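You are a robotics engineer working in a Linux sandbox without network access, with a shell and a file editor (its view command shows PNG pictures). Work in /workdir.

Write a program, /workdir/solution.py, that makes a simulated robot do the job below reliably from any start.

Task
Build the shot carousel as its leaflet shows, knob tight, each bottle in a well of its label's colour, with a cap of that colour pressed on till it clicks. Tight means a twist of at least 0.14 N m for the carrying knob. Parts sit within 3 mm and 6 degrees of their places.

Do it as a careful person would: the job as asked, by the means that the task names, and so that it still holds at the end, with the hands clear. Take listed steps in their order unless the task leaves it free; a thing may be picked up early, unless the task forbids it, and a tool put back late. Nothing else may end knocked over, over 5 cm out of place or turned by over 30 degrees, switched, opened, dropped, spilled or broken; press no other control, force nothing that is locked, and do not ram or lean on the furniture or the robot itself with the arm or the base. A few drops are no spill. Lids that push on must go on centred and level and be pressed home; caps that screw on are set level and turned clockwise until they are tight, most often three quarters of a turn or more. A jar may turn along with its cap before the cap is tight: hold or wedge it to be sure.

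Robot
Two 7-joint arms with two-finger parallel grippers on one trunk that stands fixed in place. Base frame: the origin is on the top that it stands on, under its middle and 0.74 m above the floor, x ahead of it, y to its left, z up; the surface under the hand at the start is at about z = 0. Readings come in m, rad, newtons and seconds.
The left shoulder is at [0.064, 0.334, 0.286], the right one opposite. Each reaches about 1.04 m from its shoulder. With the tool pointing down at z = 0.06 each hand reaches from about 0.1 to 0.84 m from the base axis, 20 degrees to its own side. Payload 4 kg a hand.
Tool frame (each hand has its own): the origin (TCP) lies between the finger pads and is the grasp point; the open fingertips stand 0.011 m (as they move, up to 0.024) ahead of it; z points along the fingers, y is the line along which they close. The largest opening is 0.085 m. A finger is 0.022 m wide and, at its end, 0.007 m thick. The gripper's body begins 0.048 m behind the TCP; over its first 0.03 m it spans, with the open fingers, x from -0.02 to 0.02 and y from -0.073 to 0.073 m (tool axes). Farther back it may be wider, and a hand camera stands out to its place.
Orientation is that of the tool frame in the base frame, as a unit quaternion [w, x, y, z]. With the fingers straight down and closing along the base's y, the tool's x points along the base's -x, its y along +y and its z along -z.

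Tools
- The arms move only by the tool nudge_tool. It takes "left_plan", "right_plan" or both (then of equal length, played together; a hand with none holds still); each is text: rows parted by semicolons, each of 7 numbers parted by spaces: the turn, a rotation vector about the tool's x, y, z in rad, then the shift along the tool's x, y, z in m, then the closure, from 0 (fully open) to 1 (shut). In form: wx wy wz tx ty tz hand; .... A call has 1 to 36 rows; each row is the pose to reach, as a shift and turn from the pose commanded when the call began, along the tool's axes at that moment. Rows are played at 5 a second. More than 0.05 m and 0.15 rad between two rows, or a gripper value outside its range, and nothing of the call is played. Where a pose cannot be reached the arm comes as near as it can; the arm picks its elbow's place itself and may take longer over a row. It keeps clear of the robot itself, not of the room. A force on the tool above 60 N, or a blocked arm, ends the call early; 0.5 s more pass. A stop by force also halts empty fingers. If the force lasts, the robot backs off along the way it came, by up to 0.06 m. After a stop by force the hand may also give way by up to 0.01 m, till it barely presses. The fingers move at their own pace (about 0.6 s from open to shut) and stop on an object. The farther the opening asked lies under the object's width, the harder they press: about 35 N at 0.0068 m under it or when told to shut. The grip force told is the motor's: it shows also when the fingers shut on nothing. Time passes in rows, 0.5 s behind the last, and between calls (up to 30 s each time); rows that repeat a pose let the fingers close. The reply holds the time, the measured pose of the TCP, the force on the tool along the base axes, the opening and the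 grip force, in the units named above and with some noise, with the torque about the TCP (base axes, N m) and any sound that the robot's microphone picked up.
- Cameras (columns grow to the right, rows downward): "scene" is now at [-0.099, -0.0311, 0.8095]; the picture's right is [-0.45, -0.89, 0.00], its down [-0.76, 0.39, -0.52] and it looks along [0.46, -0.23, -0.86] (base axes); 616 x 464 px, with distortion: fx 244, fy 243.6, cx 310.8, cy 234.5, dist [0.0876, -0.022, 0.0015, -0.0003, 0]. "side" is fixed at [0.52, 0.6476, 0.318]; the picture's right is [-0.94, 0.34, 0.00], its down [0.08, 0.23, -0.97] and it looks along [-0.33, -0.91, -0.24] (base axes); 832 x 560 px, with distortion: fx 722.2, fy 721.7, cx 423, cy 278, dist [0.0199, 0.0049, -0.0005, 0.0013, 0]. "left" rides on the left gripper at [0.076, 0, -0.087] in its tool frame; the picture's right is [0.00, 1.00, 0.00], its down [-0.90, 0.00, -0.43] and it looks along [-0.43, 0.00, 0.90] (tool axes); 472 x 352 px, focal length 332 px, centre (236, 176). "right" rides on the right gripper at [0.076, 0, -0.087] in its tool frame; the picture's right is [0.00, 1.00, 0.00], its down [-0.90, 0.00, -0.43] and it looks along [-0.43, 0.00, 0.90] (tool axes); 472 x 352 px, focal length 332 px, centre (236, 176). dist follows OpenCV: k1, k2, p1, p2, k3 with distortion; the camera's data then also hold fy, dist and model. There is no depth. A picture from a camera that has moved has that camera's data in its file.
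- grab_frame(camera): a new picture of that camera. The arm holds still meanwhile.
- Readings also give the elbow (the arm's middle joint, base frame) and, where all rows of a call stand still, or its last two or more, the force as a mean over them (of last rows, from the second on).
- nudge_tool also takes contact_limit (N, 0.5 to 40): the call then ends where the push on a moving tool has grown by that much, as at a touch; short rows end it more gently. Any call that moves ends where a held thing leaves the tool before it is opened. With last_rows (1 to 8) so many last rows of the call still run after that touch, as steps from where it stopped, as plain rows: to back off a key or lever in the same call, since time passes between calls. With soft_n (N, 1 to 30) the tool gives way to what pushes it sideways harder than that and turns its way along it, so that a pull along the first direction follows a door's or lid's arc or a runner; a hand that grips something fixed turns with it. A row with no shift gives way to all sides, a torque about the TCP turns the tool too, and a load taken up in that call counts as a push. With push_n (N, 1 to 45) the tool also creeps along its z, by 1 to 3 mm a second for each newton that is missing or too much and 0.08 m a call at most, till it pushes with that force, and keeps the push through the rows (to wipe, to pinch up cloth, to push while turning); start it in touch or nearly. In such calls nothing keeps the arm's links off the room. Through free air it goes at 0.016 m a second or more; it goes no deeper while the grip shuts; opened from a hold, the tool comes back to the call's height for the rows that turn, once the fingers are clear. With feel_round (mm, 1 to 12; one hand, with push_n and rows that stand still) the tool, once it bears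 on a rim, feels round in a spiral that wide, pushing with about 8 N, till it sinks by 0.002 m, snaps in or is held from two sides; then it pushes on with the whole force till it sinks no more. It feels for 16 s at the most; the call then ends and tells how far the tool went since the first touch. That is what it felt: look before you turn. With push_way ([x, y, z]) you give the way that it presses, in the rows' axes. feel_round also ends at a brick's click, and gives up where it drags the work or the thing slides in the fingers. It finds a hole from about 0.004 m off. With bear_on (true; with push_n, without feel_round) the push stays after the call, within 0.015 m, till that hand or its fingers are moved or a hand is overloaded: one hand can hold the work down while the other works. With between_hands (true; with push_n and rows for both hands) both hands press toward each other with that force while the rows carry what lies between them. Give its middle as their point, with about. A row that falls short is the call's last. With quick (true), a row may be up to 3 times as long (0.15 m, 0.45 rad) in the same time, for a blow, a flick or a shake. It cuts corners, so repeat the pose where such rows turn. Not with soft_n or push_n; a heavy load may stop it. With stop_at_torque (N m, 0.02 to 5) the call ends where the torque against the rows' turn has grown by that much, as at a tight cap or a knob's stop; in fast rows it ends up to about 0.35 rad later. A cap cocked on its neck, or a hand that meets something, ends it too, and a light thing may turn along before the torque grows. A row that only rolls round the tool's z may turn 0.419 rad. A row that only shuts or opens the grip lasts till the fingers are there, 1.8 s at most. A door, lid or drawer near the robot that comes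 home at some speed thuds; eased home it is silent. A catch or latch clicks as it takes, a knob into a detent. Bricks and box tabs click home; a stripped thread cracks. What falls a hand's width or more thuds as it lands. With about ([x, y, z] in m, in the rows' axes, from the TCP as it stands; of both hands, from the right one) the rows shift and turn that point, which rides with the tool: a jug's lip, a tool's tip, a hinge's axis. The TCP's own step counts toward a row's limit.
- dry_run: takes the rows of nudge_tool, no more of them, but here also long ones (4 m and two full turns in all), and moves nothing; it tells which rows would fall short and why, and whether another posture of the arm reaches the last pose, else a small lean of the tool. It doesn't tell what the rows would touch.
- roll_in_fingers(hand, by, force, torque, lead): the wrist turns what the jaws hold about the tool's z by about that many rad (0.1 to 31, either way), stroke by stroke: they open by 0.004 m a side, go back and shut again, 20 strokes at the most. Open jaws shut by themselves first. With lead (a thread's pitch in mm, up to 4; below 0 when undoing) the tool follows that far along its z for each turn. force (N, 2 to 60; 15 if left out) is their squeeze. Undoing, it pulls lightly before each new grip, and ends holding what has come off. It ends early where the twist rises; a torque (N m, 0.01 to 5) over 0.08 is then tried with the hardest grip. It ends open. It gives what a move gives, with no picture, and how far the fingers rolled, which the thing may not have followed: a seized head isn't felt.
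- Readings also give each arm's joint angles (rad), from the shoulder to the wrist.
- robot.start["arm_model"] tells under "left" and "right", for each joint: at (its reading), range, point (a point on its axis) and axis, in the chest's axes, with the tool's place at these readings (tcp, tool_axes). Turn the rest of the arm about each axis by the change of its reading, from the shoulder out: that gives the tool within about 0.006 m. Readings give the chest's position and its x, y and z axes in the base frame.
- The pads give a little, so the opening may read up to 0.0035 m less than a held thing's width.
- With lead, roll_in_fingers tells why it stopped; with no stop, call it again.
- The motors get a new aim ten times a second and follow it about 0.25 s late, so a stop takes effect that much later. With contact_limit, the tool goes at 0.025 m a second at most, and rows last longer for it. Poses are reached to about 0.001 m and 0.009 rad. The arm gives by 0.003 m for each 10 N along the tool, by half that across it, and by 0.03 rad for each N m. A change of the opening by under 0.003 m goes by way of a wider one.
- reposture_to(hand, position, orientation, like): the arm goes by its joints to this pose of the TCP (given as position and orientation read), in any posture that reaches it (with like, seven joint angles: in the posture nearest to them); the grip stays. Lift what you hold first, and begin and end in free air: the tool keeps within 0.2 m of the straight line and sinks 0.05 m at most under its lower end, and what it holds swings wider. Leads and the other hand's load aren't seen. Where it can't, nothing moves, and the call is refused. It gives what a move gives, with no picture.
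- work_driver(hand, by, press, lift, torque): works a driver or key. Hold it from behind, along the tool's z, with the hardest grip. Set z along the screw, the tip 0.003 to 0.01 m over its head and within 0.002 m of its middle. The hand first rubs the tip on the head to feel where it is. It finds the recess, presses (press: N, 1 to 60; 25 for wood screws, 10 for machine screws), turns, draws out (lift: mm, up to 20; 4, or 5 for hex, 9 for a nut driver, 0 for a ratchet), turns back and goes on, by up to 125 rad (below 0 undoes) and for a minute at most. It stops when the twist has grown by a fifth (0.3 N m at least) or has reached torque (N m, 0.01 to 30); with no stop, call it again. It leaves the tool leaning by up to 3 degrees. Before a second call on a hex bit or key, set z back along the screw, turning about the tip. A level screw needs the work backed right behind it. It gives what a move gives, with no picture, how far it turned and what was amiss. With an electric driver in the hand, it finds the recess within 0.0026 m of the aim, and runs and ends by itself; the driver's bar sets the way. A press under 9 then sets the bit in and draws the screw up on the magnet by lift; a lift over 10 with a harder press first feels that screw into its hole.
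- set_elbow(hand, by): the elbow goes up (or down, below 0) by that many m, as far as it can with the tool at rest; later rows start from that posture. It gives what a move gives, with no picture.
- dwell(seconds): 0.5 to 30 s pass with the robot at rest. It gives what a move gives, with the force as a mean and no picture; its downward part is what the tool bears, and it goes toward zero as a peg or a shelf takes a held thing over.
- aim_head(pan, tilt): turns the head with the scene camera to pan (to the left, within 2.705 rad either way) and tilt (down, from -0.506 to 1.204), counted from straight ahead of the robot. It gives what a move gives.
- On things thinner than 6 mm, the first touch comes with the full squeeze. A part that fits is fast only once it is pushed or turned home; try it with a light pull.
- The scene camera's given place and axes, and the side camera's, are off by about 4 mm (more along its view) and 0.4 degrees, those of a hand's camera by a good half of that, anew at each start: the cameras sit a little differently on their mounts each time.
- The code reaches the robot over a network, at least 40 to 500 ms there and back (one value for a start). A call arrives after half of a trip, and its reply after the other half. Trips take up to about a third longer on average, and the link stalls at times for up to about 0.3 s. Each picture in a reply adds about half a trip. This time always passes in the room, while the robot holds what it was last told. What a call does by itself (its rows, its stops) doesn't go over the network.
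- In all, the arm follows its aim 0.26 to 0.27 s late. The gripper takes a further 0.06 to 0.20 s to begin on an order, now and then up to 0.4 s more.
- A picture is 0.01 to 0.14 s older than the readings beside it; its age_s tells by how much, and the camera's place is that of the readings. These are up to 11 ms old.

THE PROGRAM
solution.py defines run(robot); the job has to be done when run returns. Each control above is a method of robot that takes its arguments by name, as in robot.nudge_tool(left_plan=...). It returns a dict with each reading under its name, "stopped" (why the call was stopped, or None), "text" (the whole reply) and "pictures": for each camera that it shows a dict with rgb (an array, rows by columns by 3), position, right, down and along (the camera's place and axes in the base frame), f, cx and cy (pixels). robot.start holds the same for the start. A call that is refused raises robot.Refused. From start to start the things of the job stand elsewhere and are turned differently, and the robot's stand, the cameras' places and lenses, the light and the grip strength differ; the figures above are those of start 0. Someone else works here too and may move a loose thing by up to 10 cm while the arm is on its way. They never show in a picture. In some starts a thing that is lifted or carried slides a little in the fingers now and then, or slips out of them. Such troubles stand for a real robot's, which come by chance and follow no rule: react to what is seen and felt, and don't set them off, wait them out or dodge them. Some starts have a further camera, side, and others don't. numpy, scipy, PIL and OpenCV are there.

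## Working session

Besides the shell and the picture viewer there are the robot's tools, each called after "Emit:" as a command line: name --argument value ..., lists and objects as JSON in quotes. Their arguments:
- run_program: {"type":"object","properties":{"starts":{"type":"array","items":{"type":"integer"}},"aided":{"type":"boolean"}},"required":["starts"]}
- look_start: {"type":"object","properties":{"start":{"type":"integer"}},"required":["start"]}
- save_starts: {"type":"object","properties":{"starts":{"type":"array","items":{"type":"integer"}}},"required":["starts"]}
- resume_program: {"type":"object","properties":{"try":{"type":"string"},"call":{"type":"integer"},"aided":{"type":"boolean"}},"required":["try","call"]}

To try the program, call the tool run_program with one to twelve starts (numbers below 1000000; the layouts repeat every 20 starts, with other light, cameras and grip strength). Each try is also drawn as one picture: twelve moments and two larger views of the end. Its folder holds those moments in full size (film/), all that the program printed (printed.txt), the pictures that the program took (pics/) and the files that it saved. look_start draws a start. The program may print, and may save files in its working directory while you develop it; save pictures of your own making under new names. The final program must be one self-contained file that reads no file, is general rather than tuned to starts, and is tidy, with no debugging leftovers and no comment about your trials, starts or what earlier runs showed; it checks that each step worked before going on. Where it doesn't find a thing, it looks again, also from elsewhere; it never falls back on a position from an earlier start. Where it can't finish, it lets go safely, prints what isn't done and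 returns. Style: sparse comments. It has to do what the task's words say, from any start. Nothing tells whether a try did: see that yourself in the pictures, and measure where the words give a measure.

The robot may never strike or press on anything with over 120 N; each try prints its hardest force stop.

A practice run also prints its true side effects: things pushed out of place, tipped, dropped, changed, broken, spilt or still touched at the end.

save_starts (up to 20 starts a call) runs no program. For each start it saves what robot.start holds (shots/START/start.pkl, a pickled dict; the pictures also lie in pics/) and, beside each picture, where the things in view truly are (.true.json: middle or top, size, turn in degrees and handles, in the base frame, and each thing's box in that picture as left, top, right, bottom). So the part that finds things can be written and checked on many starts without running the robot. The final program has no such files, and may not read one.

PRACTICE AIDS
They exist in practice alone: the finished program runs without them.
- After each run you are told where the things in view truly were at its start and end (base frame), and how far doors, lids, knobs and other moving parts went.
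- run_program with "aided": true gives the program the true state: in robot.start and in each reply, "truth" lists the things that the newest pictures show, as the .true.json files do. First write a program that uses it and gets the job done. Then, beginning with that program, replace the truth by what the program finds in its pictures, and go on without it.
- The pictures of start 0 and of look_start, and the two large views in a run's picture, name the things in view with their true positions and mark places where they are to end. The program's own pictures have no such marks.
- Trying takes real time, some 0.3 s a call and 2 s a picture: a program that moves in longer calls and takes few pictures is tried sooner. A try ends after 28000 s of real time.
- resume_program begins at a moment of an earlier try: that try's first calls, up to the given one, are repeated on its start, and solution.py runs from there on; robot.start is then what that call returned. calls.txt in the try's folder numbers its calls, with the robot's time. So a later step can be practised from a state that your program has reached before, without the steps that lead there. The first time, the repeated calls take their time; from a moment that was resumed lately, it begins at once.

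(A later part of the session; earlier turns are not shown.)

View /workdir/runs/002_start1/pics/000_scene.png

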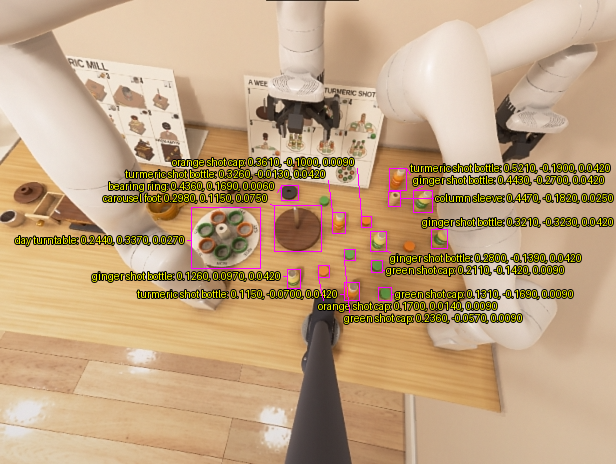

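View /workdir/runs/002_start1/pics/000_side.png

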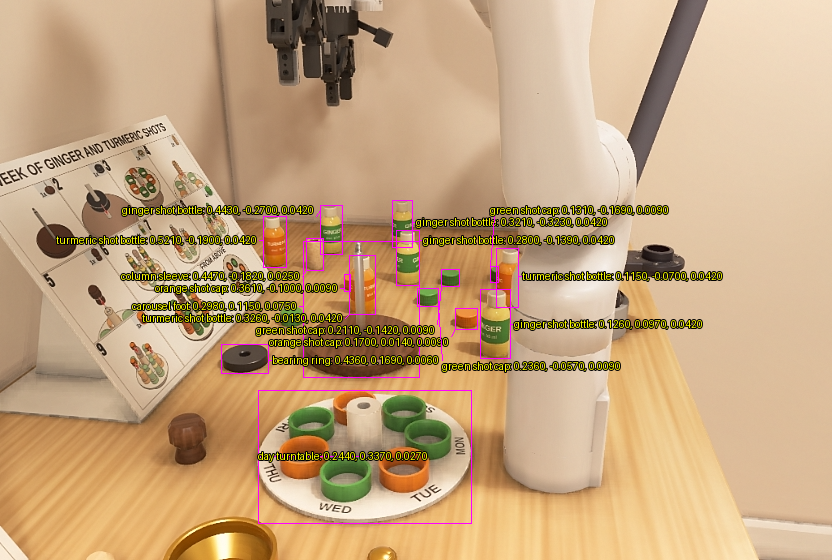

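```bash
cd /workdir; cat > /tmp/s.py <<'E'
import json,pickle,glob,numpy as np,cv2
ims=[]
for s in range(20):
    d=pickle.load(open(f'shots/{s}/start.pkl','rb'))
    T={}
    for f in glob.glob(f'shots/{s}/pics/*.true.json'):
        for t in json.load(open(f))['things']:
            T[(t['name'],tuple(t['centre']))]=t
    print(s,list(d['pictures']),d['left_position'],d['right_position'],d['chest position'],d['head pan, tilt'],d['arm_model']['left']['point'][0],d['arm_model']['right']['point'][0], d['pictures']['scene']['rgb'].shape,d['pictures']['left']['rgb'].shape, d['pictures']['left']['f'],d['pictures']['right']['f'])
    print('   ',d['left_joint angles'],d['right_joint angles'])
    print('   ','; '.join(f"{k[0].replace(' shot','')} {k[1][0]:.2f},{k[1][1]:.2f}" for k in T))
    ims.append(d['pictures']['scene']['rgb'])
for k in range(4):
    a=[cv2.resize(i,(616,464)) for i in ims[k*6:k*6+6]]
    while len(a)<6:a.append(a[0]*0)
    cv2.imwrite(f'/tmp/sc{k}.png',np.vstack([np.hstack(a[:3]),np.hstack(a[3:])])[:,:,::-1])
E
python3 /tmp/s.py
```

```text
0 ['scene', 'right', 'left', 'side'] [0.376, -0.0176, 0.2576] [0.427, -0.4927, 0.3226] [-0.0, 0.0001, 0.2859] [-0.471, 1.03] [0.06, 0.33, -0.1283] [0.06, -0.33, -0.1283] (464, 616, 3) (352, 472, 3) 332.5 332.5
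    [0.747, 0.428, -0.126, 1.478, 0.054, 1.239, 2.264] [0.201, 0.267, 0.82, 1.573, -0.197, 1.388, -2.505]
    carousel foot 0.18,-0.17; bearing ring 0.48,-0.06; day turntable 0.23,0.09; ginger bottle 0.40,-0.43; turmeric bottle 0.34,-0.18; ginger bottle 0.25,-0.46; turmeric bottle 0.09,-0.45; ginger bottle 0.43,-0.18; turmeric bottle 0.49,-0.32; ginger bottle 0.15,-0.31; column sleeve 0.35,-0.12; green cap 0.45,-0.12; orange cap 0.46,-0.26; green cap 0.24,-0.32; orange cap 0.33,-0.47; green cap 0.19,-0.38
1 ['scene', 'right', 'left', 'side'] [0.3639, 0.0948, 0.3486] [0.4317, -0.3305, 0.27] [0.0003, -0.0001, 0.2859] [0.154, 1.119] [0.06, 0.33, -0.1283] [0.06, -0.33, -0.1283] (464, 616, 3) (352, 472, 3) 332.5 332.5
    [0.387, 0.192, -0.333, 1.524, 0.063, 1.436, 2.419] [-2.229, -0.799, -1.36, 1.744, -0.778, 1.599, -2.211]
    carousel foot 0.30,0.12; bearing ring 0.44,0.17; day turntable 0.24,0.34; ginger bottle 0.13,0.10; turmeric bottle 0.12,-0.07; ginger bottle 0.28,-0.14; turmeric bottle 0.33,-0.01; ginger bottle 0.44,-0.27; turmeric bottle 0.52,-0.19; ginger bottle 0.32,-0.32; column sleeve 0.45,-0.18; green cap 0.13,-0.17; orange cap 0.36,-0.10; green cap 0.21,-0.14; orange cap 0.17,0.01; green cap 0.24,-0.06
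2 ['scene', 'right', 'left', 'side'] [0.542, 0.04, 0.3338] [0.463, -0.4229, 0.2683] [0.0001, -0.0001, 0.2859] [-0.005, 1.068] [0.06, 0.33, -0.1283] [0.06, -0.33, -0.1283] (464, 616, 3) (352, 472, 3) 332.5 332.5
    [0.414, 0.653, -0.302, 0.871, 0.182, 1.639, 2.498] [0.485, 0.396, 1.018, 1.67, -0.353, 1.274, -2.539]
    carousel foot 0.33,0.07; bearing ring 0.47,0.29; day turntable 0.31,0.27; ginger bottle 0.38,-0.28; turmeric bottle 0.08,-0.21; ginger bottle 0.30,-0.21; turmeric bottle 0.37,-0.14; ginger bottle 0.33,-0.07; turmeric bottle 0.57,-0.31; ginger bottle 0.45,-0.21; column sleeve 0.45,0.15; green cap 0.60,-0.23; orange cap 0.23,-0.07; green cap 0.39,-0.38; orange cap 0.19,-0.01; green cap 0.21,-0.20
3 ['scene', 'right', 'left', 'side'] [0.366, 0.0867, 0.331] [0.5162, -0.4041, 0.3146] [-0.0, -0.0, 0.286] [0.086, 1.136] [0.06, 0.33, -0.1283] [0.06, -0.33, -0.1283] (464, 616, 3) (352, 472, 3) 332.5 332.5
    [0.429, 0.213, -0.3, 1.552, 0.063, 1.386, 2.407] [0.487, 0.508, 1.08, 1.4, -0.445, 1.492, -2.569]
    carousel foot 0.35,0.07; bearing ring 0.47,0.18; day turntable 0.32,0.30; ginger bottle 0.17,0.02; turmeric bottle 0.31,-0.33; ginger bottle 0.25,-0.20; turmeric bottle 0.42,-0.23; ginger bottle 0.15,-0.12; turmeric bottle 0.42,-0.09; ginger bottle 0.43,-0.37; column sleeve 0.36,-0.06; green cap 0.25,-0.13; orange cap 0.42,-0.16; green cap 0.36,-0.15; orange cap 0.09,-0.21; green cap 0.15,-0.20
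4 ['scene', 'right', 'left', 'side'] [0.4267, 0.1709, 0.3454] [0.4332, -0.1539, 0.3212] [-0.0001, 0.0002, 0.2858] [0.093, 1.093] [0.06, 0.33, -0.1283] [0.06, -0.33, -0.1283] (464, 616, 3) (352, 472, 3) 332.5 332.5
    [-0.012, 0.255, -0.552, 1.48, 0.134, 1.445, 2.601] [-0.103, 0.339, -0.757, 1.501, 0.234, 1.395, 2.473]
    carousel foot 0.32,0.09; bearing ring 0.50,0.27; day turntable 0.33,0.34; ginger bottle 0.42,-0.16; turmeric bottle 0.22,-0.05; ginger bottle 0.15,-0.08; turmeric bottle 0.57,-0.23; ginger bottle 0.33,-0.10; turmeric bottle 0.24,-0.21; ginger bottle 0.32,-0.17; column sleeve 0.45,0.15; green cap 0.43,-0.24; orange cap 0.15,0.14; green cap 0.08,-0.17; orange cap 0.48,-0.12; green cap 0.55,-0.16
5 ['scene', 'right', 'left', 'side'] [0.5706, 0.0836, 0.2533] [0.4025, -0.2224, 0.2915] [-0.0001, -0.0, 0.2857] [-0.045, 1.066] [0.06, 0.33, -0.1283] [0.06, -0.33, -0.1283] (464, 616, 3) (352, 472, 3) 332.5 332.5
    [0.129, 0.761, -0.717, 1.068, 0.473, 1.466, 2.393] [-0.621, 0.368, -1.243, 1.726, 0.361, 1.307, 2.445]
    carousel foot 0.34,0.07; bearing ring 0.47,0.11; day turntable 0.30,0.29; ginger bottle 0.30,-0.06; turmeric bottle 0.18,0.04; ginger bottle 0.07,-0.07; turmeric bottle 0.41,-0.27; ginger bottle 0.65,-0.16; turmeric bottle 0.47,-0.01; ginger bottle 0.49,-0.08; column sleeve 0.37,-0.11; green cap 0.34,-0.17; orange cap 0.43,-0.17; green cap 0.22,-0.02; orange cap 0.19,-0.11; green cap 0.34,-0.23
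6 ['scene', 'right', 'left', 'side'] [0.3753, -0.0282, 0.2647] [0.3392, -0.3108, 0.2655] [0.0001, -0.0, 0.2858] [0.073, 1.112] [0.06, 0.33, -0.1283] [0.06, -0.33, -0.1283] (464, 616, 3) (352, 472, 3) 332.5 332.5
    [0.813, 0.436, -0.051, 1.438, 0.023, 1.269, 2.276] [-1.859, -0.616, -1.216, 1.991, -0.581, 1.419, -2.33]
    carousel foot 0.30,0.05; bearing ring 0.48,0.19; day turntable 0.30,0.28; ginger bottle 0.15,0.08; turmeric bottle 0.36,-0.19; ginger bottle 0.23,-0.32; turmeric bottle 0.41,-0.12; ginger bottle 0.49,-0.05; turmeric bottle 0.60,-0.26; ginger bottle 0.25,-0.19; column sleeve 0.44,0.02; green cap 0.28,-0.07; orange cap 0.17,-0.33; green cap 0.39,-0.34; orange cap 0.22,-0.09; green cap 0.11,-0.03
7 ['scene', 'right', 'left', 'side'] [0.5436, -0.0033, 0.3208] [0.4484, -0.5139, 0.3002] [0.0001, 0.0002, 0.2857] [0.019, 0.972] [0.06, 0.33, -0.1283] [0.06, -0.33, -0.1283] (464, 616, 3) (352, 472, 3) 332.5 332.5
    [0.532, 0.717, -0.183, 0.778, 0.12, 1.653, 2.48] [0.058, 0.34, 0.705, 1.538, -0.223, 1.347, -2.471]
    carousel foot 0.28,-0.05; bearing ring 0.39,0.17; day turntable 0.22,0.17; ginger bottle 0.28,-0.34; turmeric bottle 0.44,-0.45; ginger bottle 0.41,-0.23; turmeric bottle 0.39,-0.38; ginger bottle 0.41,-0.09; turmeric bottle 0.50,-0.11; ginger bottle 0.18,-0.38; column sleeve 0.41,-0.17; green cap 0.23,-0.18; orange cap 0.18,-0.30; green cap 0.26,-0.27; orange cap 0.13,-0.13; green cap 0.29,-0.44
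8 ['scene', 'right', 'left', 'side'] [0.449, 0.099, 0.2519] [0.3975, -0.2312, 0.2863] [-0.0001, -0.0, 0.2858] [0.124, 1.093] [0.06, 0.33, -0.1283] [0.06, -0.33, -0.1283] (464, 616, 3) (352, 472, 3) 332.5 332.5
    [0.194, 0.44, -0.504, 1.539, 0.22, 1.22, 2.407] [-0.667, 0.356, -1.257, 1.759, 0.353, 1.285, 2.468]
    carousel foot 0.34,0.05; bearing ring 0.48,0.30; day turntable 0.28,0.28; ginger bottle 0.49,0.14; turmeric bottle 0.41,-0.21; ginger bottle 0.14,0.04; turmeric bottle 0.28,-0.23; ginger bottle 0.50,-0.07; turmeric bottle 0.42,-0.31; ginger bottle 0.28,-0.37; column sleeve 0.49,-0.17; green cap 0.29,-0.14; orange cap 0.48,0.06; green cap 0.16,-0.21; orange cap 0.39,-0.09; green cap 0.21,-0.05
9 ['scene', 'right', 'left', 'side'] [0.4222, 0.1822, 0.3232] [0.4202, -0.1867, 0.3444] [0.0001, 0.0001, 0.2858] [0.3, 1.079] [0.06, 0.33, -0.1283] [0.06, -0.33, -0.1283] (464, 616, 3) (352, 472, 3) 332.5 332.5
    [-0.105, 0.257, -0.635, 1.564, 0.154, 1.372, 2.597] [-0.248, 0.269, -0.819, 1.515, 0.197, 1.442, 2.564]
    carousel foot 0.32,0.11; bearing ring 0.49,0.28; day turntable 0.33,0.35; ginger bottle 0.24,-0.03; turmeric bottle 0.38,-0.11; ginger bottle 0.30,-0.28; turmeric bottle 0.45,-0.20; ginger bottle 0.47,-0.09; turmeric bottle 0.23,-0.18; ginger bottle 0.56,-0.20; column sleeve 0.50,0.10; green cap 0.28,-0.11; orange cap 0.31,-0.01; green cap 0.06,-0.21; orange cap 0.12,-0.12; green cap 0.23,-0.26
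10 ['scene', 'right', 'left', 'side'] [0.4375, 0.1415, 0.2874] [0.3919, -0.2404, 0.3063] [-0.0, -0.0001, 0.2858] [0.225, 1.091] [0.06, 0.33, -0.1283] [0.06, -0.33, -0.1283] (464, 616, 3) (352, 472, 3) 332.5 332.5
    [-0.091, 0.398, -0.796, 1.555, 0.29, 1.311, 2.4] [-0.744, 0.316, -1.295, 1.731, 0.312, 1.333, 2.529]
    carousel foot 0.33,0.04; bearing ring 0.43,0.24; day turntable 0.26,0.28; ginger bottle 0.33,-0.38; turmeric bottle 0.13,-0.18; ginger bottle 0.56,-0.21; turmeric bottle 0.38,-0.31; ginger bottle 0.45,-0.09; turmeric bottle 0.29,-0.09; ginger bottle 0.51,-0.06; column sleeve 0.44,0.10; green cap 0.05,-0.18; orange cap 0.21,-0.04; green cap 0.35,-0.09; orange cap 0.45,-0.16; green cap 0.24,-0.15
11 ['scene', 'right', 'left', 'side'] [0.4393, 0.1353, 0.3169] [0.3991, -0.2281, 0.2956] [-0.0, 0.0001, 0.2857] [0.168, 1.201] [0.06, 0.33, -0.1283] [0.06, -0.33, -0.1283] (464, 616, 3) (352, 472, 3) 332.5 332.5
    [0.103, 0.33, -0.517, 1.475, 0.164, 1.379, 2.513] [-0.658, 0.353, -1.258, 1.73, 0.347, 1.314, 2.47]
    carousel foot 0.34,0.06; bearing ring 0.47,0.11; day turntable 0.33,0.29; ginger bottle 0.26,-0.23; turmeric bottle 0.37,-0.07; ginger bottle 0.09,0.03; turmeric bottle 0.18,-0.27; ginger bottle 0.34,-0.17; turmeric bottle 0.14,-0.06; ginger bottle 0.56,-0.20; column sleeve 0.14,0.10; green cap 0.45,-0.10; orange cap 0.17,-0.15; green cap 0.46,-0.25; orange cap 0.15,-0.33; green cap 0.22,-0.04
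12 ['scene', 'right', 'left', 'side'] [0.5369, 0.084, 0.3233] [0.4934, -0.3748, 0.3488] [-0.0002, 0.0, 0.2859] [0.155, 1.121] [0.06, 0.33, -0.1283] [0.06, -0.33, -0.1283] (464, 616, 3) (352, 472, 3) 332.5 332.5
    [0.213, 0.613, -0.546, 1.033, 0.304, 1.567, 2.466] [0.588, 0.412, 1.077, 1.395, -0.36, 1.543, -2.681]
    carousel foot 0.33,0.06; bearing ring 0.50,0.03; day turntable 0.32,0.28; ginger bottle 0.06,-0.12; turmeric bottle 0.17,-0.10; ginger bottle 0.18,-0.30; turmeric bottle 0.30,-0.06; ginger bottle 0.51,-0.18; turmeric bottle 0.27,-0.23; ginger bottle 0.33,-0.15; column sleeve 0.51,0.22; green cap 0.37,-0.28; orange cap 0.18,-0.23; green cap 0.21,-0.04; orange cap 0.34,-0.22; green cap 0.44,-0.11
13 ['scene', 'right', 'left', 'side'] [0.5436, 0.0034, 0.3311] [0.452, -0.4344, 0.2891] [0.0001, -0.0, 0.2859] [-0.031, 1.093] [0.06, 0.33, -0.1283] [0.06, -0.33, -0.1283] (464, 616, 3) (352, 472, 3) 332.5 332.5
    [0.585, 0.7, -0.021, 0.766, 0.012, 1.676, 2.543] [0.445, 0.339, 0.974, 1.646, -0.29, 1.312, -2.564]
    carousel foot 0.33,-0.00; bearing ring 0.47,0.14; day turntable 0.32,0.24; ginger bottle 0.51,-0.25; turmeric bottle 0.45,-0.05; ginger bottle 0.30,-0.29; turmeric bottle 0.25,-0.17; ginger bottle 0.16,-0.02; turmeric bottle 0.34,-0.16; ginger bottle 0.43,-0.23; column sleeve 0.21,0.04; green cap 0.10,-0.12; orange cap 0.24,-0.33; green cap 0.34,-0.34; orange cap 0.40,-0.16; green cap 0.16,-0.24
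14 ['scene', 'right', 'left', 'side'] [0.444, 0.1192, 0.3247] [0.5011, -0.352, 0.2782] [0.0, 0.0001, 0.2859] [0.065, 1.122] [0.06, 0.33, -0.1283] [0.06, -0.33, -0.1283] (464, 616, 3) (352, 472, 3) 332.5 332.5
    [0.096, 0.37, -0.595, 1.414, 0.206, 1.421, 2.45] [0.686, 0.517, 1.171, 1.562, -0.483, 1.384, -2.613]
    carousel foot 0.30,0.10; bearing ring 0.44,0.28; day turntable 0.23,0.34; ginger bottle 0.18,-0.03; turmeric bottle 0.29,-0.02; ginger bottle 0.23,-0.29; turmeric bottle 0.21,-0.10; ginger bottle 0.41,-0.08; turmeric bottle 0.35,-0.29; ginger bottle 0.15,-0.31; column sleeve 0.45,0.14; green cap 0.12,-0.23; orange cap 0.08,-0.07; green cap 0.16,0.06; orange cap 0.13,-0.15; green cap 0.45,0.02
15 ['scene', 'right', 'left', 'side'] [0.374, -0.0407, 0.2573] [0.0646, -0.8016, 0.2632] [0.0001, 0.0001, 0.2858] [-0.634, 0.979] [0.06, 0.33, -0.1283] [0.06, -0.33, -0.1283] (464, 616, 3) (352, 472, 3) 332.5 332.5
    [0.829, 0.461, -0.058, 1.421, 0.026, 1.26, 2.253] [-1.344, 0.428, 0.333, 1.471, -0.143, 1.267, -1.45]
    carousel foot 0.34,-0.34; bearing ring 0.49,-0.30; day turntable 0.30,-0.12; ginger bottle 0.26,-0.61; turmeric bottle 0.46,-0.54; ginger bottle 0.49,-0.61; turmeric bottle 0.12,-0.48; ginger bottle 0.20,-0.37; turmeric bottle 0.18,-0.58; ginger bottle 0.28,-0.71; column sleeve 0.47,-0.37; green cap 0.24,-0.46; orange cap 0.43,-0.64; green cap 0.33,-0.63; orange cap 0.17,-0.50; green cap 0.09,-0.62
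16 ['scene', 'right', 'left', 'side'] [0.5164, 0.1688, 0.2564] [0.3964, -0.2329, 0.2969] [0.0, -0.0, 0.2858] [0.328, 1.197] [0.06, 0.33, -0.1283] [0.06, -0.33, -0.1283] (464, 616, 3) (352, 472, 3) 332.5 332.5
    [-0.108, 0.565, -0.75, 1.41, 0.387, 1.316, 2.477] [-0.311, 0.175, -0.688, 1.745, 0.115, 1.262, 2.737]
    carousel foot 0.29,0.11; bearing ring 0.43,0.23; day turntable 0.27,0.33; ginger bottle 0.42,0.10; turmeric bottle 0.29,-0.22; ginger bottle 0.04,-0.24; turmeric bottle 0.36,-0.27; ginger bottle 0.30,-0.06; turmeric bottle 0.40,-0.13; ginger bottle 0.40,-0.19; column sleeve 0.43,0.00; green cap 0.08,0.07; orange cap 0.56,-0.09; green cap 0.15,-0.06; orange cap 0.15,-0.16; green cap 0.12,0.15
17 ['scene', 'right', 'left', 'side'] [0.5424, -0.0366, 0.2901] [0.5046, -0.4664, 0.3142] [0.0001, 0.0002, 0.2859] [-0.171, 1.08] [0.06, 0.33, -0.1283] [0.06, -0.33, -0.1283] (464, 616, 3) (352, 472, 3) 332.5 332.5
    [0.67, 0.764, 0.059, 0.773, -0.042, 1.604, 2.513] [0.328, 0.503, 1.044, 1.391, -0.431, 1.489, -2.447]
    carousel foot 0.31,-0.03; bearing ring 0.47,-0.10; day turntable 0.34,0.20; ginger bottle 0.36,-0.29; turmeric bottle 0.18,-0.14; ginger bottle 0.44,-0.36; turmeric bottle 0.27,-0.31; ginger bottle 0.16,0.02; turmeric bottle 0.43,0.03; ginger bottle 0.48,-0.30; column sleeve 0.49,0.19; green cap 0.12,-0.14; orange cap 0.17,-0.35; green cap 0.36,-0.35; orange cap 0.38,-0.42; green cap 0.10,-0.42
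18 ['scene', 'right', 'left', 'side'] [0.3758, -0.0153, 0.2562] [0.4536, -0.6002, 0.298] [0.0, 0.0001, 0.2859] [-0.374, 1.016] [0.06, 0.33, -0.1283] [0.06, -0.33, -0.1283] (464, 616, 3) (352, 472, 3) 332.5 332.5
    [0.744, 0.426, -0.126, 1.487, 0.056, 1.234, 2.265] [-0.276, 0.436, 0.518, 1.374, -0.215, 1.388, -2.349]
    carousel foot 0.36,-0.15; bearing ring 0.49,0.00; day turntable 0.30,0.08; ginger bottle 0.28,-0.47; turmeric bottle 0.19,-0.42; ginger bottle 0.18,-0.16; turmeric bottle 0.39,-0.29; ginger bottle 0.48,-0.31; turmeric bottle 0.20,-0.23; ginger bottle 0.09,-0.47; column sleeve 0.48,-0.08; green cap 0.32,-0.36; orange cap 0.42,-0.41; green cap 0.07,-0.19; orange cap 0.56,-0.51; green cap 0.18,-0.08
19 ['scene', 'right', 'left', 'side'] [0.4167, 0.1944, 0.3482] [0.4356, -0.1478, 0.2602] [-0.0, -0.0001, 0.2857] [0.089, 1.161] [0.06, 0.33, -0.1283] [0.06, -0.33, -0.1283] (464, 616, 3) (352, 472, 3) 332.5 332.5
    [0.028, 0.192, -0.41, 1.529, 0.077, 1.436, 2.7] [-0.007, 0.374, -0.635, 1.634, 0.234, 1.211, 2.463]
    carousel foot 0.28,0.12; bearing ring 0.45,0.24; day turntable 0.23,0.36; ginger bottle 0.29,-0.08; turmeric bottle 0.44,0.04; ginger bottle 0.17,0.16; turmeric bottle 0.15,-0.31; ginger bottle 0.26,-0.32; turmeric bottle 0.31,-0.16; ginger bottle 0.19,-0.05; column sleeve 0.44,0.12; green cap 0.38,-0.21; orange cap 0.19,-0.21; green cap 0.14,-0.14; orange cap 0.25,-0.00; green cap 0.48,-0.18
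```

View /tmp/sc0.png

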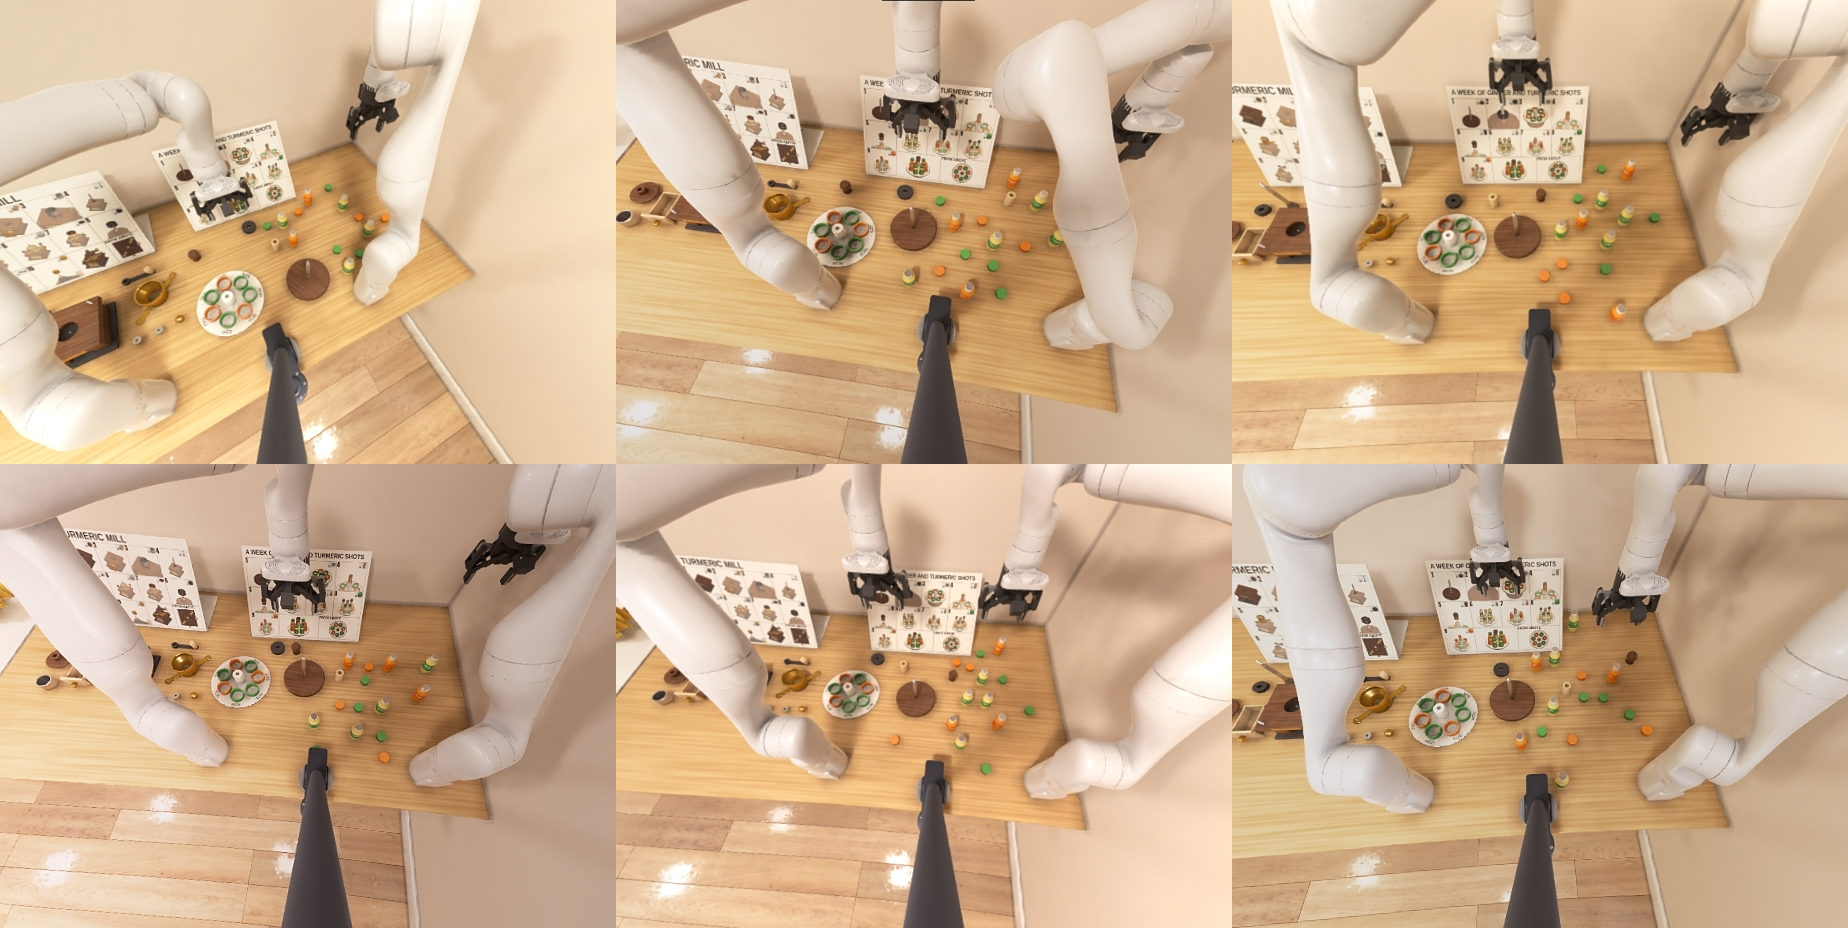

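View /tmp/sc2.png

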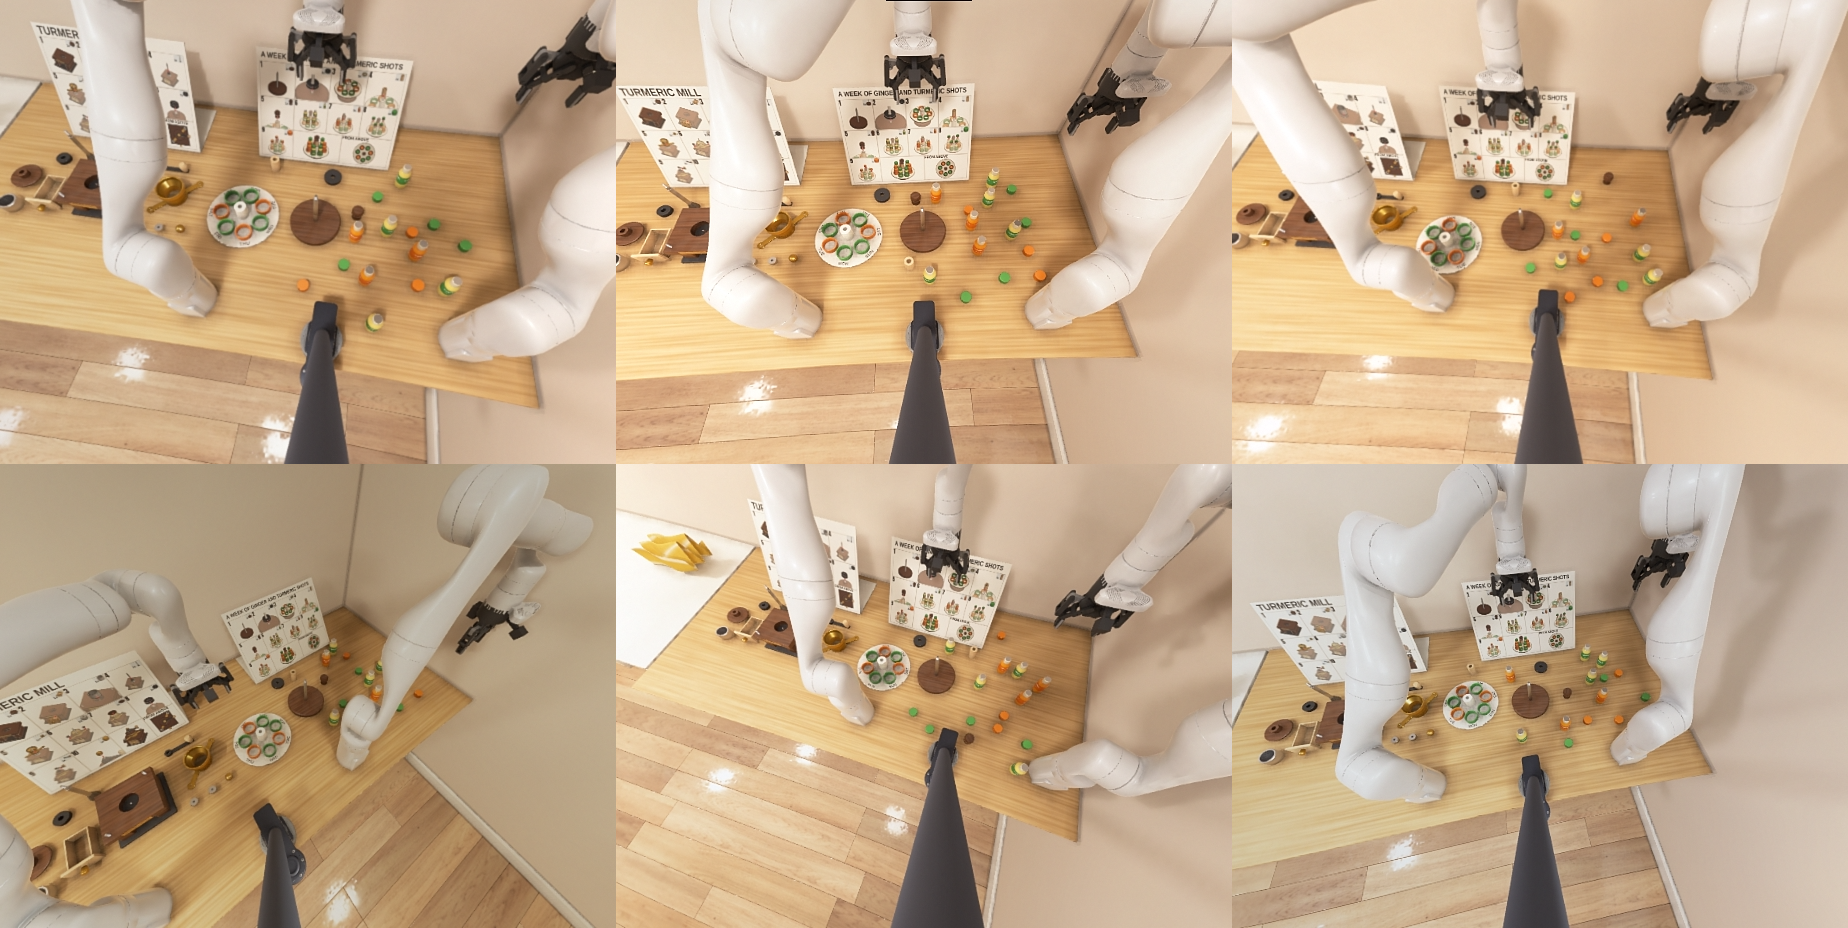

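```bash
cd /workdir; cat > /tmp/s.py <<'E'
import json,pickle,glob,numpy as np,cv2
ims=[]
for s in [2,5,9,11,15,16]:
    d=pickle.load(open(f'shots/{s}/start.pkl','rb'))
    p=d['pictures']['side'];print(p['position'],p['rgb'].shape)
    ims.append(p['rgb'])
a=[cv2.resize(i,(666,448)) for i in ims]
cv2.imwrite(f'/tmp/sd.png',np.vstack([np.hstack(a[:3]),np.hstack(a[3:])])[:,:,::-1])
E
python3 /tmp/s.py
```

```text
[0.3162 0.8525 0.5355] (560, 832, 3)
[0.5435 0.8851 0.3365] (560, 832, 3)
[0.4054 0.8969 0.4915] (560, 832, 3)
[0.5263 0.8838 0.3806] (560, 832, 3)
[0.2162 0.4643 0.4162] (560, 832, 3)
[0.3512 0.9479 0.4165] (560, 832, 3)
```

View /tmp/sd.png

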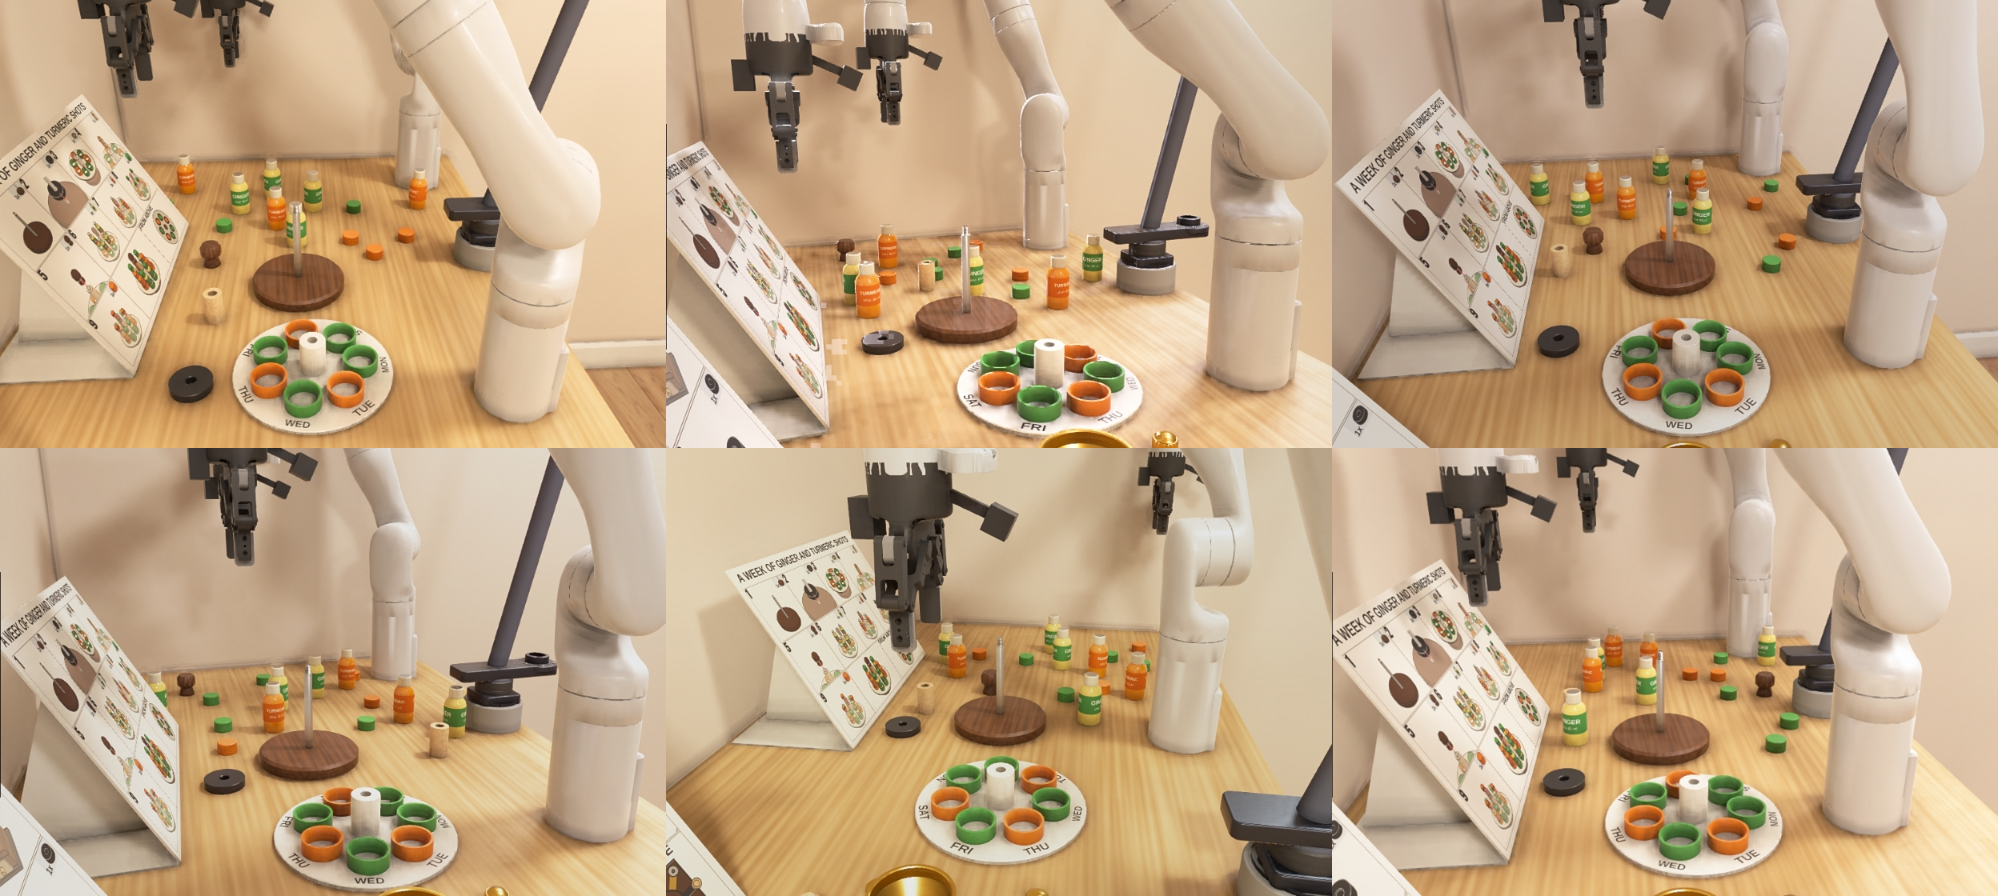

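```bash
mkdir -p /workdir/dev; cd /workdir; cat > dev/base0.py <<'E'
import numpy as np, cv2, pickle, time, os
from scipy.spatial.transform import Rotation as Rot

def quat_R(q): return Rot.from_quat([q[1],q[2],q[3],q[0]]).as_matrix()
def Rz(a): return Rot.from_rotvec([0,0,a]).as_matrix()
def Ry(a): return Rot.from_rotvec([0,a,0]).as_matrix()
def Rx(a): return Rot.from_rotvec([a,0,0]).as_matrix()
DOWN=np.diag([-1.,1,-1])
def down(yaw=0,pitch=0): return Rz(yaw)@Ry(-pitch)@DOWN
CAM=np.array([0.076,0,-0.087])
class Bot:
    def __init__(s,robot):
        s.r=robot; s.s=robot.start; s.grip={'left':0.,'right':0.}; s.n=0
    def pose(s,h): return np.array(s.s[h+'_position']),quat_R(s.s[h+'_orientation'])
    def call(s,name,**k):
        r=getattr(s.r,name)(**k)
        if 'left_position' in r: s.s=r
        return r
    def move(s,h,p=None,R=None,g=None,step=0.04,rstep=0.14,hold=0,**k):
        p0,R0=s.pose(h)
        p=p0 if p is None else np.array(p,float); R=R0 if R is None else R
        if g is not None: s.grip[h]=g
        d=R0.T@(p-p0); w=Rot.from_matrix(R0.T@R).as_rotvec()
        n=int(max(1,np.ceil(np.linalg.norm(d)/step),np.ceil(np.linalg.norm(w)/rstep)))
        n=min(n,36-hold)
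        fr=[(i+1)/n for i in range(n)]+[1]*hold
        plan='; '.join(' '.join(f'{v:.5f}' for v in [*(w*f),*(d*f),s.grip[h]]) for f in fr)
        return s.call('nudge_tool',**{h+'_plan':plan},**k)
    def rep(s,h,tag=''):
        r=s.s
        extra=[l for l in r['text'].split('\n') if not l.startswith(('left_','right_','chest','head','t:'))]
        print(tag,r['t'],r[h+'_position'],r[h+'_orientation'],'F',r[h+'_force'],'T',r[h+'_wrist_torque'],'w',r[h+'_width'],r[h+'_finger_force'],r['stopped'],extra)
    def snap(s,c,name=None):
        r=s.call('grab_frame',camera=c); p=r['pictures'][c]
        s.n+=1
        pickle.dump(r,open(f'{name or s.n}.pkl','wb'))
        return p
E
cat dev/base0.py > solution.py; cat >> solution.py <<'E'
def run(robot):
    b=Bot(robot)
    print(os.getcwd(), os.path.exists('/workdir/dev/base0.py'))
    R=down(0,0.5)
    for c in [(0.33,0.05,0.40),(0.42,0.16,0.25),(0.42,0.05,0.25),(0.42,-0.06,0.25),(0.47,-0.06,0.32),(0.47,0.05,0.32),(0.47,0.16,0.32),(0.52,0.16,0.39),(0.52,0.05,0.39),(0.52,-0.06,0.39)]:
        t=time.time()
        r=b.move('left',np.array(c)-R@CAM,R,hold=1)
        print(time.time()-t,list(r['pictures']),list(r))
        b.rep('left')
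        t=time.time()
        b.snap('left')
        print(time.time()-t)
    print(r['text'])
    print(b.s['text'])
    print(robot.dry_run(left_plan='0 0 0 0 0 -1 0'))
E
```

```text
(no output)
```

Emit:
run_program --starts '[2]' --aided true

```text
start 2: the program ran to its end; ended at 21 s after 21 calls; force stops 0; side effects: none; picture: runs/003_start2/film.png
truly, at the start (base frame, m): carousel foot middle [0.328, 0.07, 0.075], turned -87.0 degrees; bearing ring middle [0.466, 0.292, 0.006], turned -99.0 degrees; day turntable middle [0.309, 0.273, 0.027], turned -90.0 degrees; ginger shot bottle middle [0.382, -0.277, 0.042], turned 89.0 degrees; turmeric shot bottle middle [0.079, -0.208, 0.042], turned 108.0 degrees; ginger shot bottle middle [0.297, -0.21, 0.042], turned 82.0 degrees; turmeric shot bottle middle [0.369, -0.136, 0.042], turned -170.0 degrees; ginger shot bottle middle [0.331, -0.067, 0.042], turned 159.0 degrees; turmeric shot bottle middle [0.572, -0.313, 0.042], turned -157.0 degrees; ginger shot bottle middle [0.446, -0.208, 0.042], turned -161.0 degrees; column sleeve middle [0.453, 0.153, 0.025], turned 80.0 degrees; green shot cap middle [0.602, -0.227, 0.009], turned 105.0 degrees; orange shot cap middle [0.23, -0.069, 0.009], turned -58.0 degrees; green shot cap middle [0.393, -0.377, 0.009], turned 68.0 degrees; orange shot cap middle [0.192, -0.015, 0.009], turned -92.0 degrees; green shot cap middle [0.214, -0.197, 0.009], turned -179.0 degrees
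truly, at the end (base frame, m): carousel foot middle [0.328, 0.07, 0.075], turned -87.0 degrees; bearing ring middle [0.466, 0.292, 0.006], turned -99.0 degrees; day turntable middle [0.309, 0.273, 0.027], turned -90.0 degrees; ginger shot bottle middle [0.382, -0.277, 0.042], turned 89.0 degrees; turmeric shot bottle middle [0.079, -0.208, 0.042], turned 108.0 degrees; ginger shot bottle middle [0.297, -0.21, 0.042], turned 82.0 degrees; turmeric shot bottle middle [0.369, -0.136, 0.042], turned -170.0 degrees; ginger shot bottle middle [0.331, -0.067, 0.042], turned 159.0 degrees; turmeric shot bottle middle [0.572, -0.313, 0.042], turned -157.0 degrees; ginger shot bottle middle [0.446, -0.208, 0.042], turned -161.0 degrees; column sleeve middle [0.453, 0.153, 0.025], turned 80.0 degrees; green shot cap middle [0.602, -0.227, 0.009], turned 105.0 degrees; orange shot cap middle [0.23, -0.069, 0.009], turned -58.0 degrees; green shot cap middle [0.393, -0.377, 0.009], turned 68.0 degrees; orange shot cap middle [0.192, -0.015, 0.009], turned -92.0 degrees; green shot cap middle [0.214, -0.197, 0.009], turned -179.0 degrees
 its end (1 is at the shoulder); short by 0.751 m and 0.017 rad; no clear posture reaches the last pose from here)', 'truth': [{'name': 'carousel foot', 'centre': [0.328, 0.07, 0.075], 'size': [0.15, 0.15, 0.15], 'yaw': -87.0, 'tilt': 0, 'foot_top_z': [0.0, 0.15]}, {'name': 'bearing ring', 'centre': [0.466, 0.292, 0.006], 'size': [0.056, 0.056, 0.012], 'yaw': -99.0, 'tilt': 0, 'foot_top_z': [0.0, 0.012]}, {'name': 'day turntable', 'centre': [0.309, 0.273, 0.027], 'size': [0.212, 0.212, 0.054], 'yaw': -90.0, 'tilt': 0, 'foot_top_z': [0.0, 0.054]}, {'name': 'ginger shot bottle', 'centre': [0.382, -0.277, 0.042], 'size': [0.036, 0.035, 0.084], 'yaw':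 89.0, 'tilt': 0, 'foot_top_z': [0.0, 0.084]}, {'name': 'turmeric shot bottle', 'centre': [0.079, -0.208, 0.042], 'size': [0.036, 0.035, 0.084], 'yaw': 108.0, 'tilt': 0, 'foot_top_z': [0.0, 0.084]}, {'name': 'ginger shot bottle', 'centre': [0.297, -0.21, 0.042], 'size': [0.036, 0.035, 0.084], 'yaw': 82.0, 'tilt': 0, 'foot_top_z': [0.0, 0.084]}, {'name': 'turmeric shot bottle', 'centre': [0.369, -0.136, 0.042], 'size': [0.036, 0.035, 0.084], 'yaw': -170.0, 'tilt': 0, 'foot_top_z': [0.0, 0.084]}, {'name': 'ginger shot bottle', 'centre': [0.331, -0.067, 0.042], 'size': [0.036, 0.035, 0.084], 'yaw': 159.0, 'tilt': 0, 'foot_top_z': [0.0, 0.084]}, {'name': 'turmeric shot bottle', 'centre': [0.572, -0.313, 0.042], 'size': [0.036, 0.035, 0.084], 'yaw': -157.0, 'tilt': 0, 'foot_top_z': [0.0, 0.084]}, {'name': 'ginger shot bottle', 'centre': [0.446, -0.208, 0.042], 'size': [0.036, 0.035, 0.084], 'yaw': -161.0, 'tilt': 0, 'foot_top_z': [0.0, 0.084]}, {'name': 'column sleeve', 'centre': [0.453, 0.153, 0.025], 'size': [0.028, 0.027, 0.049], 'yaw': 80.0, 'tilt': 0, 'foot_top_z': [0.0, 0.049]}, {'name': 'green shot cap', 'centre': [0.602, -0.227, 0.009], 'size': [0.031, 0.031, 0.018], 'yaw': 105.0, 'tilt': 0, 'foot_top_z': [0.0, 0.018]}, {'name': 'orange shot cap', 'centre': [0.23, -0.069, 0.009], 'size': [0.031, 0.031, 0.018], 'yaw': -58.0, 'tilt': 0, 'foot_top_z': [0.0, 0.018]}, {'name': 'green shot cap', 'centre': [0.393, -0.377, 0.009], 'size': [0.031, 0.031, 0.018], 'yaw': 68.0, 'tilt': 0, 'foot_top_z': [0.0, 0.018]}, {'name': 'orange shot cap', 'centre': [0.192, -0.015, 0.009], 'size': [0.031, 0.031, 0.018], 'yaw': -92.0, 'tilt': 0, 'foot_top_z': [0.0, 0.018]}, {'name': 'green shot cap', 'centre': [0.214, -0.197, 0.009], 'size': [0.031, 0.031, 0.018], 'yaw': -179.0, 'tilt': 0, 'foot_top_z':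 [0.0, 0.018]}], 'pictures': {}}
```

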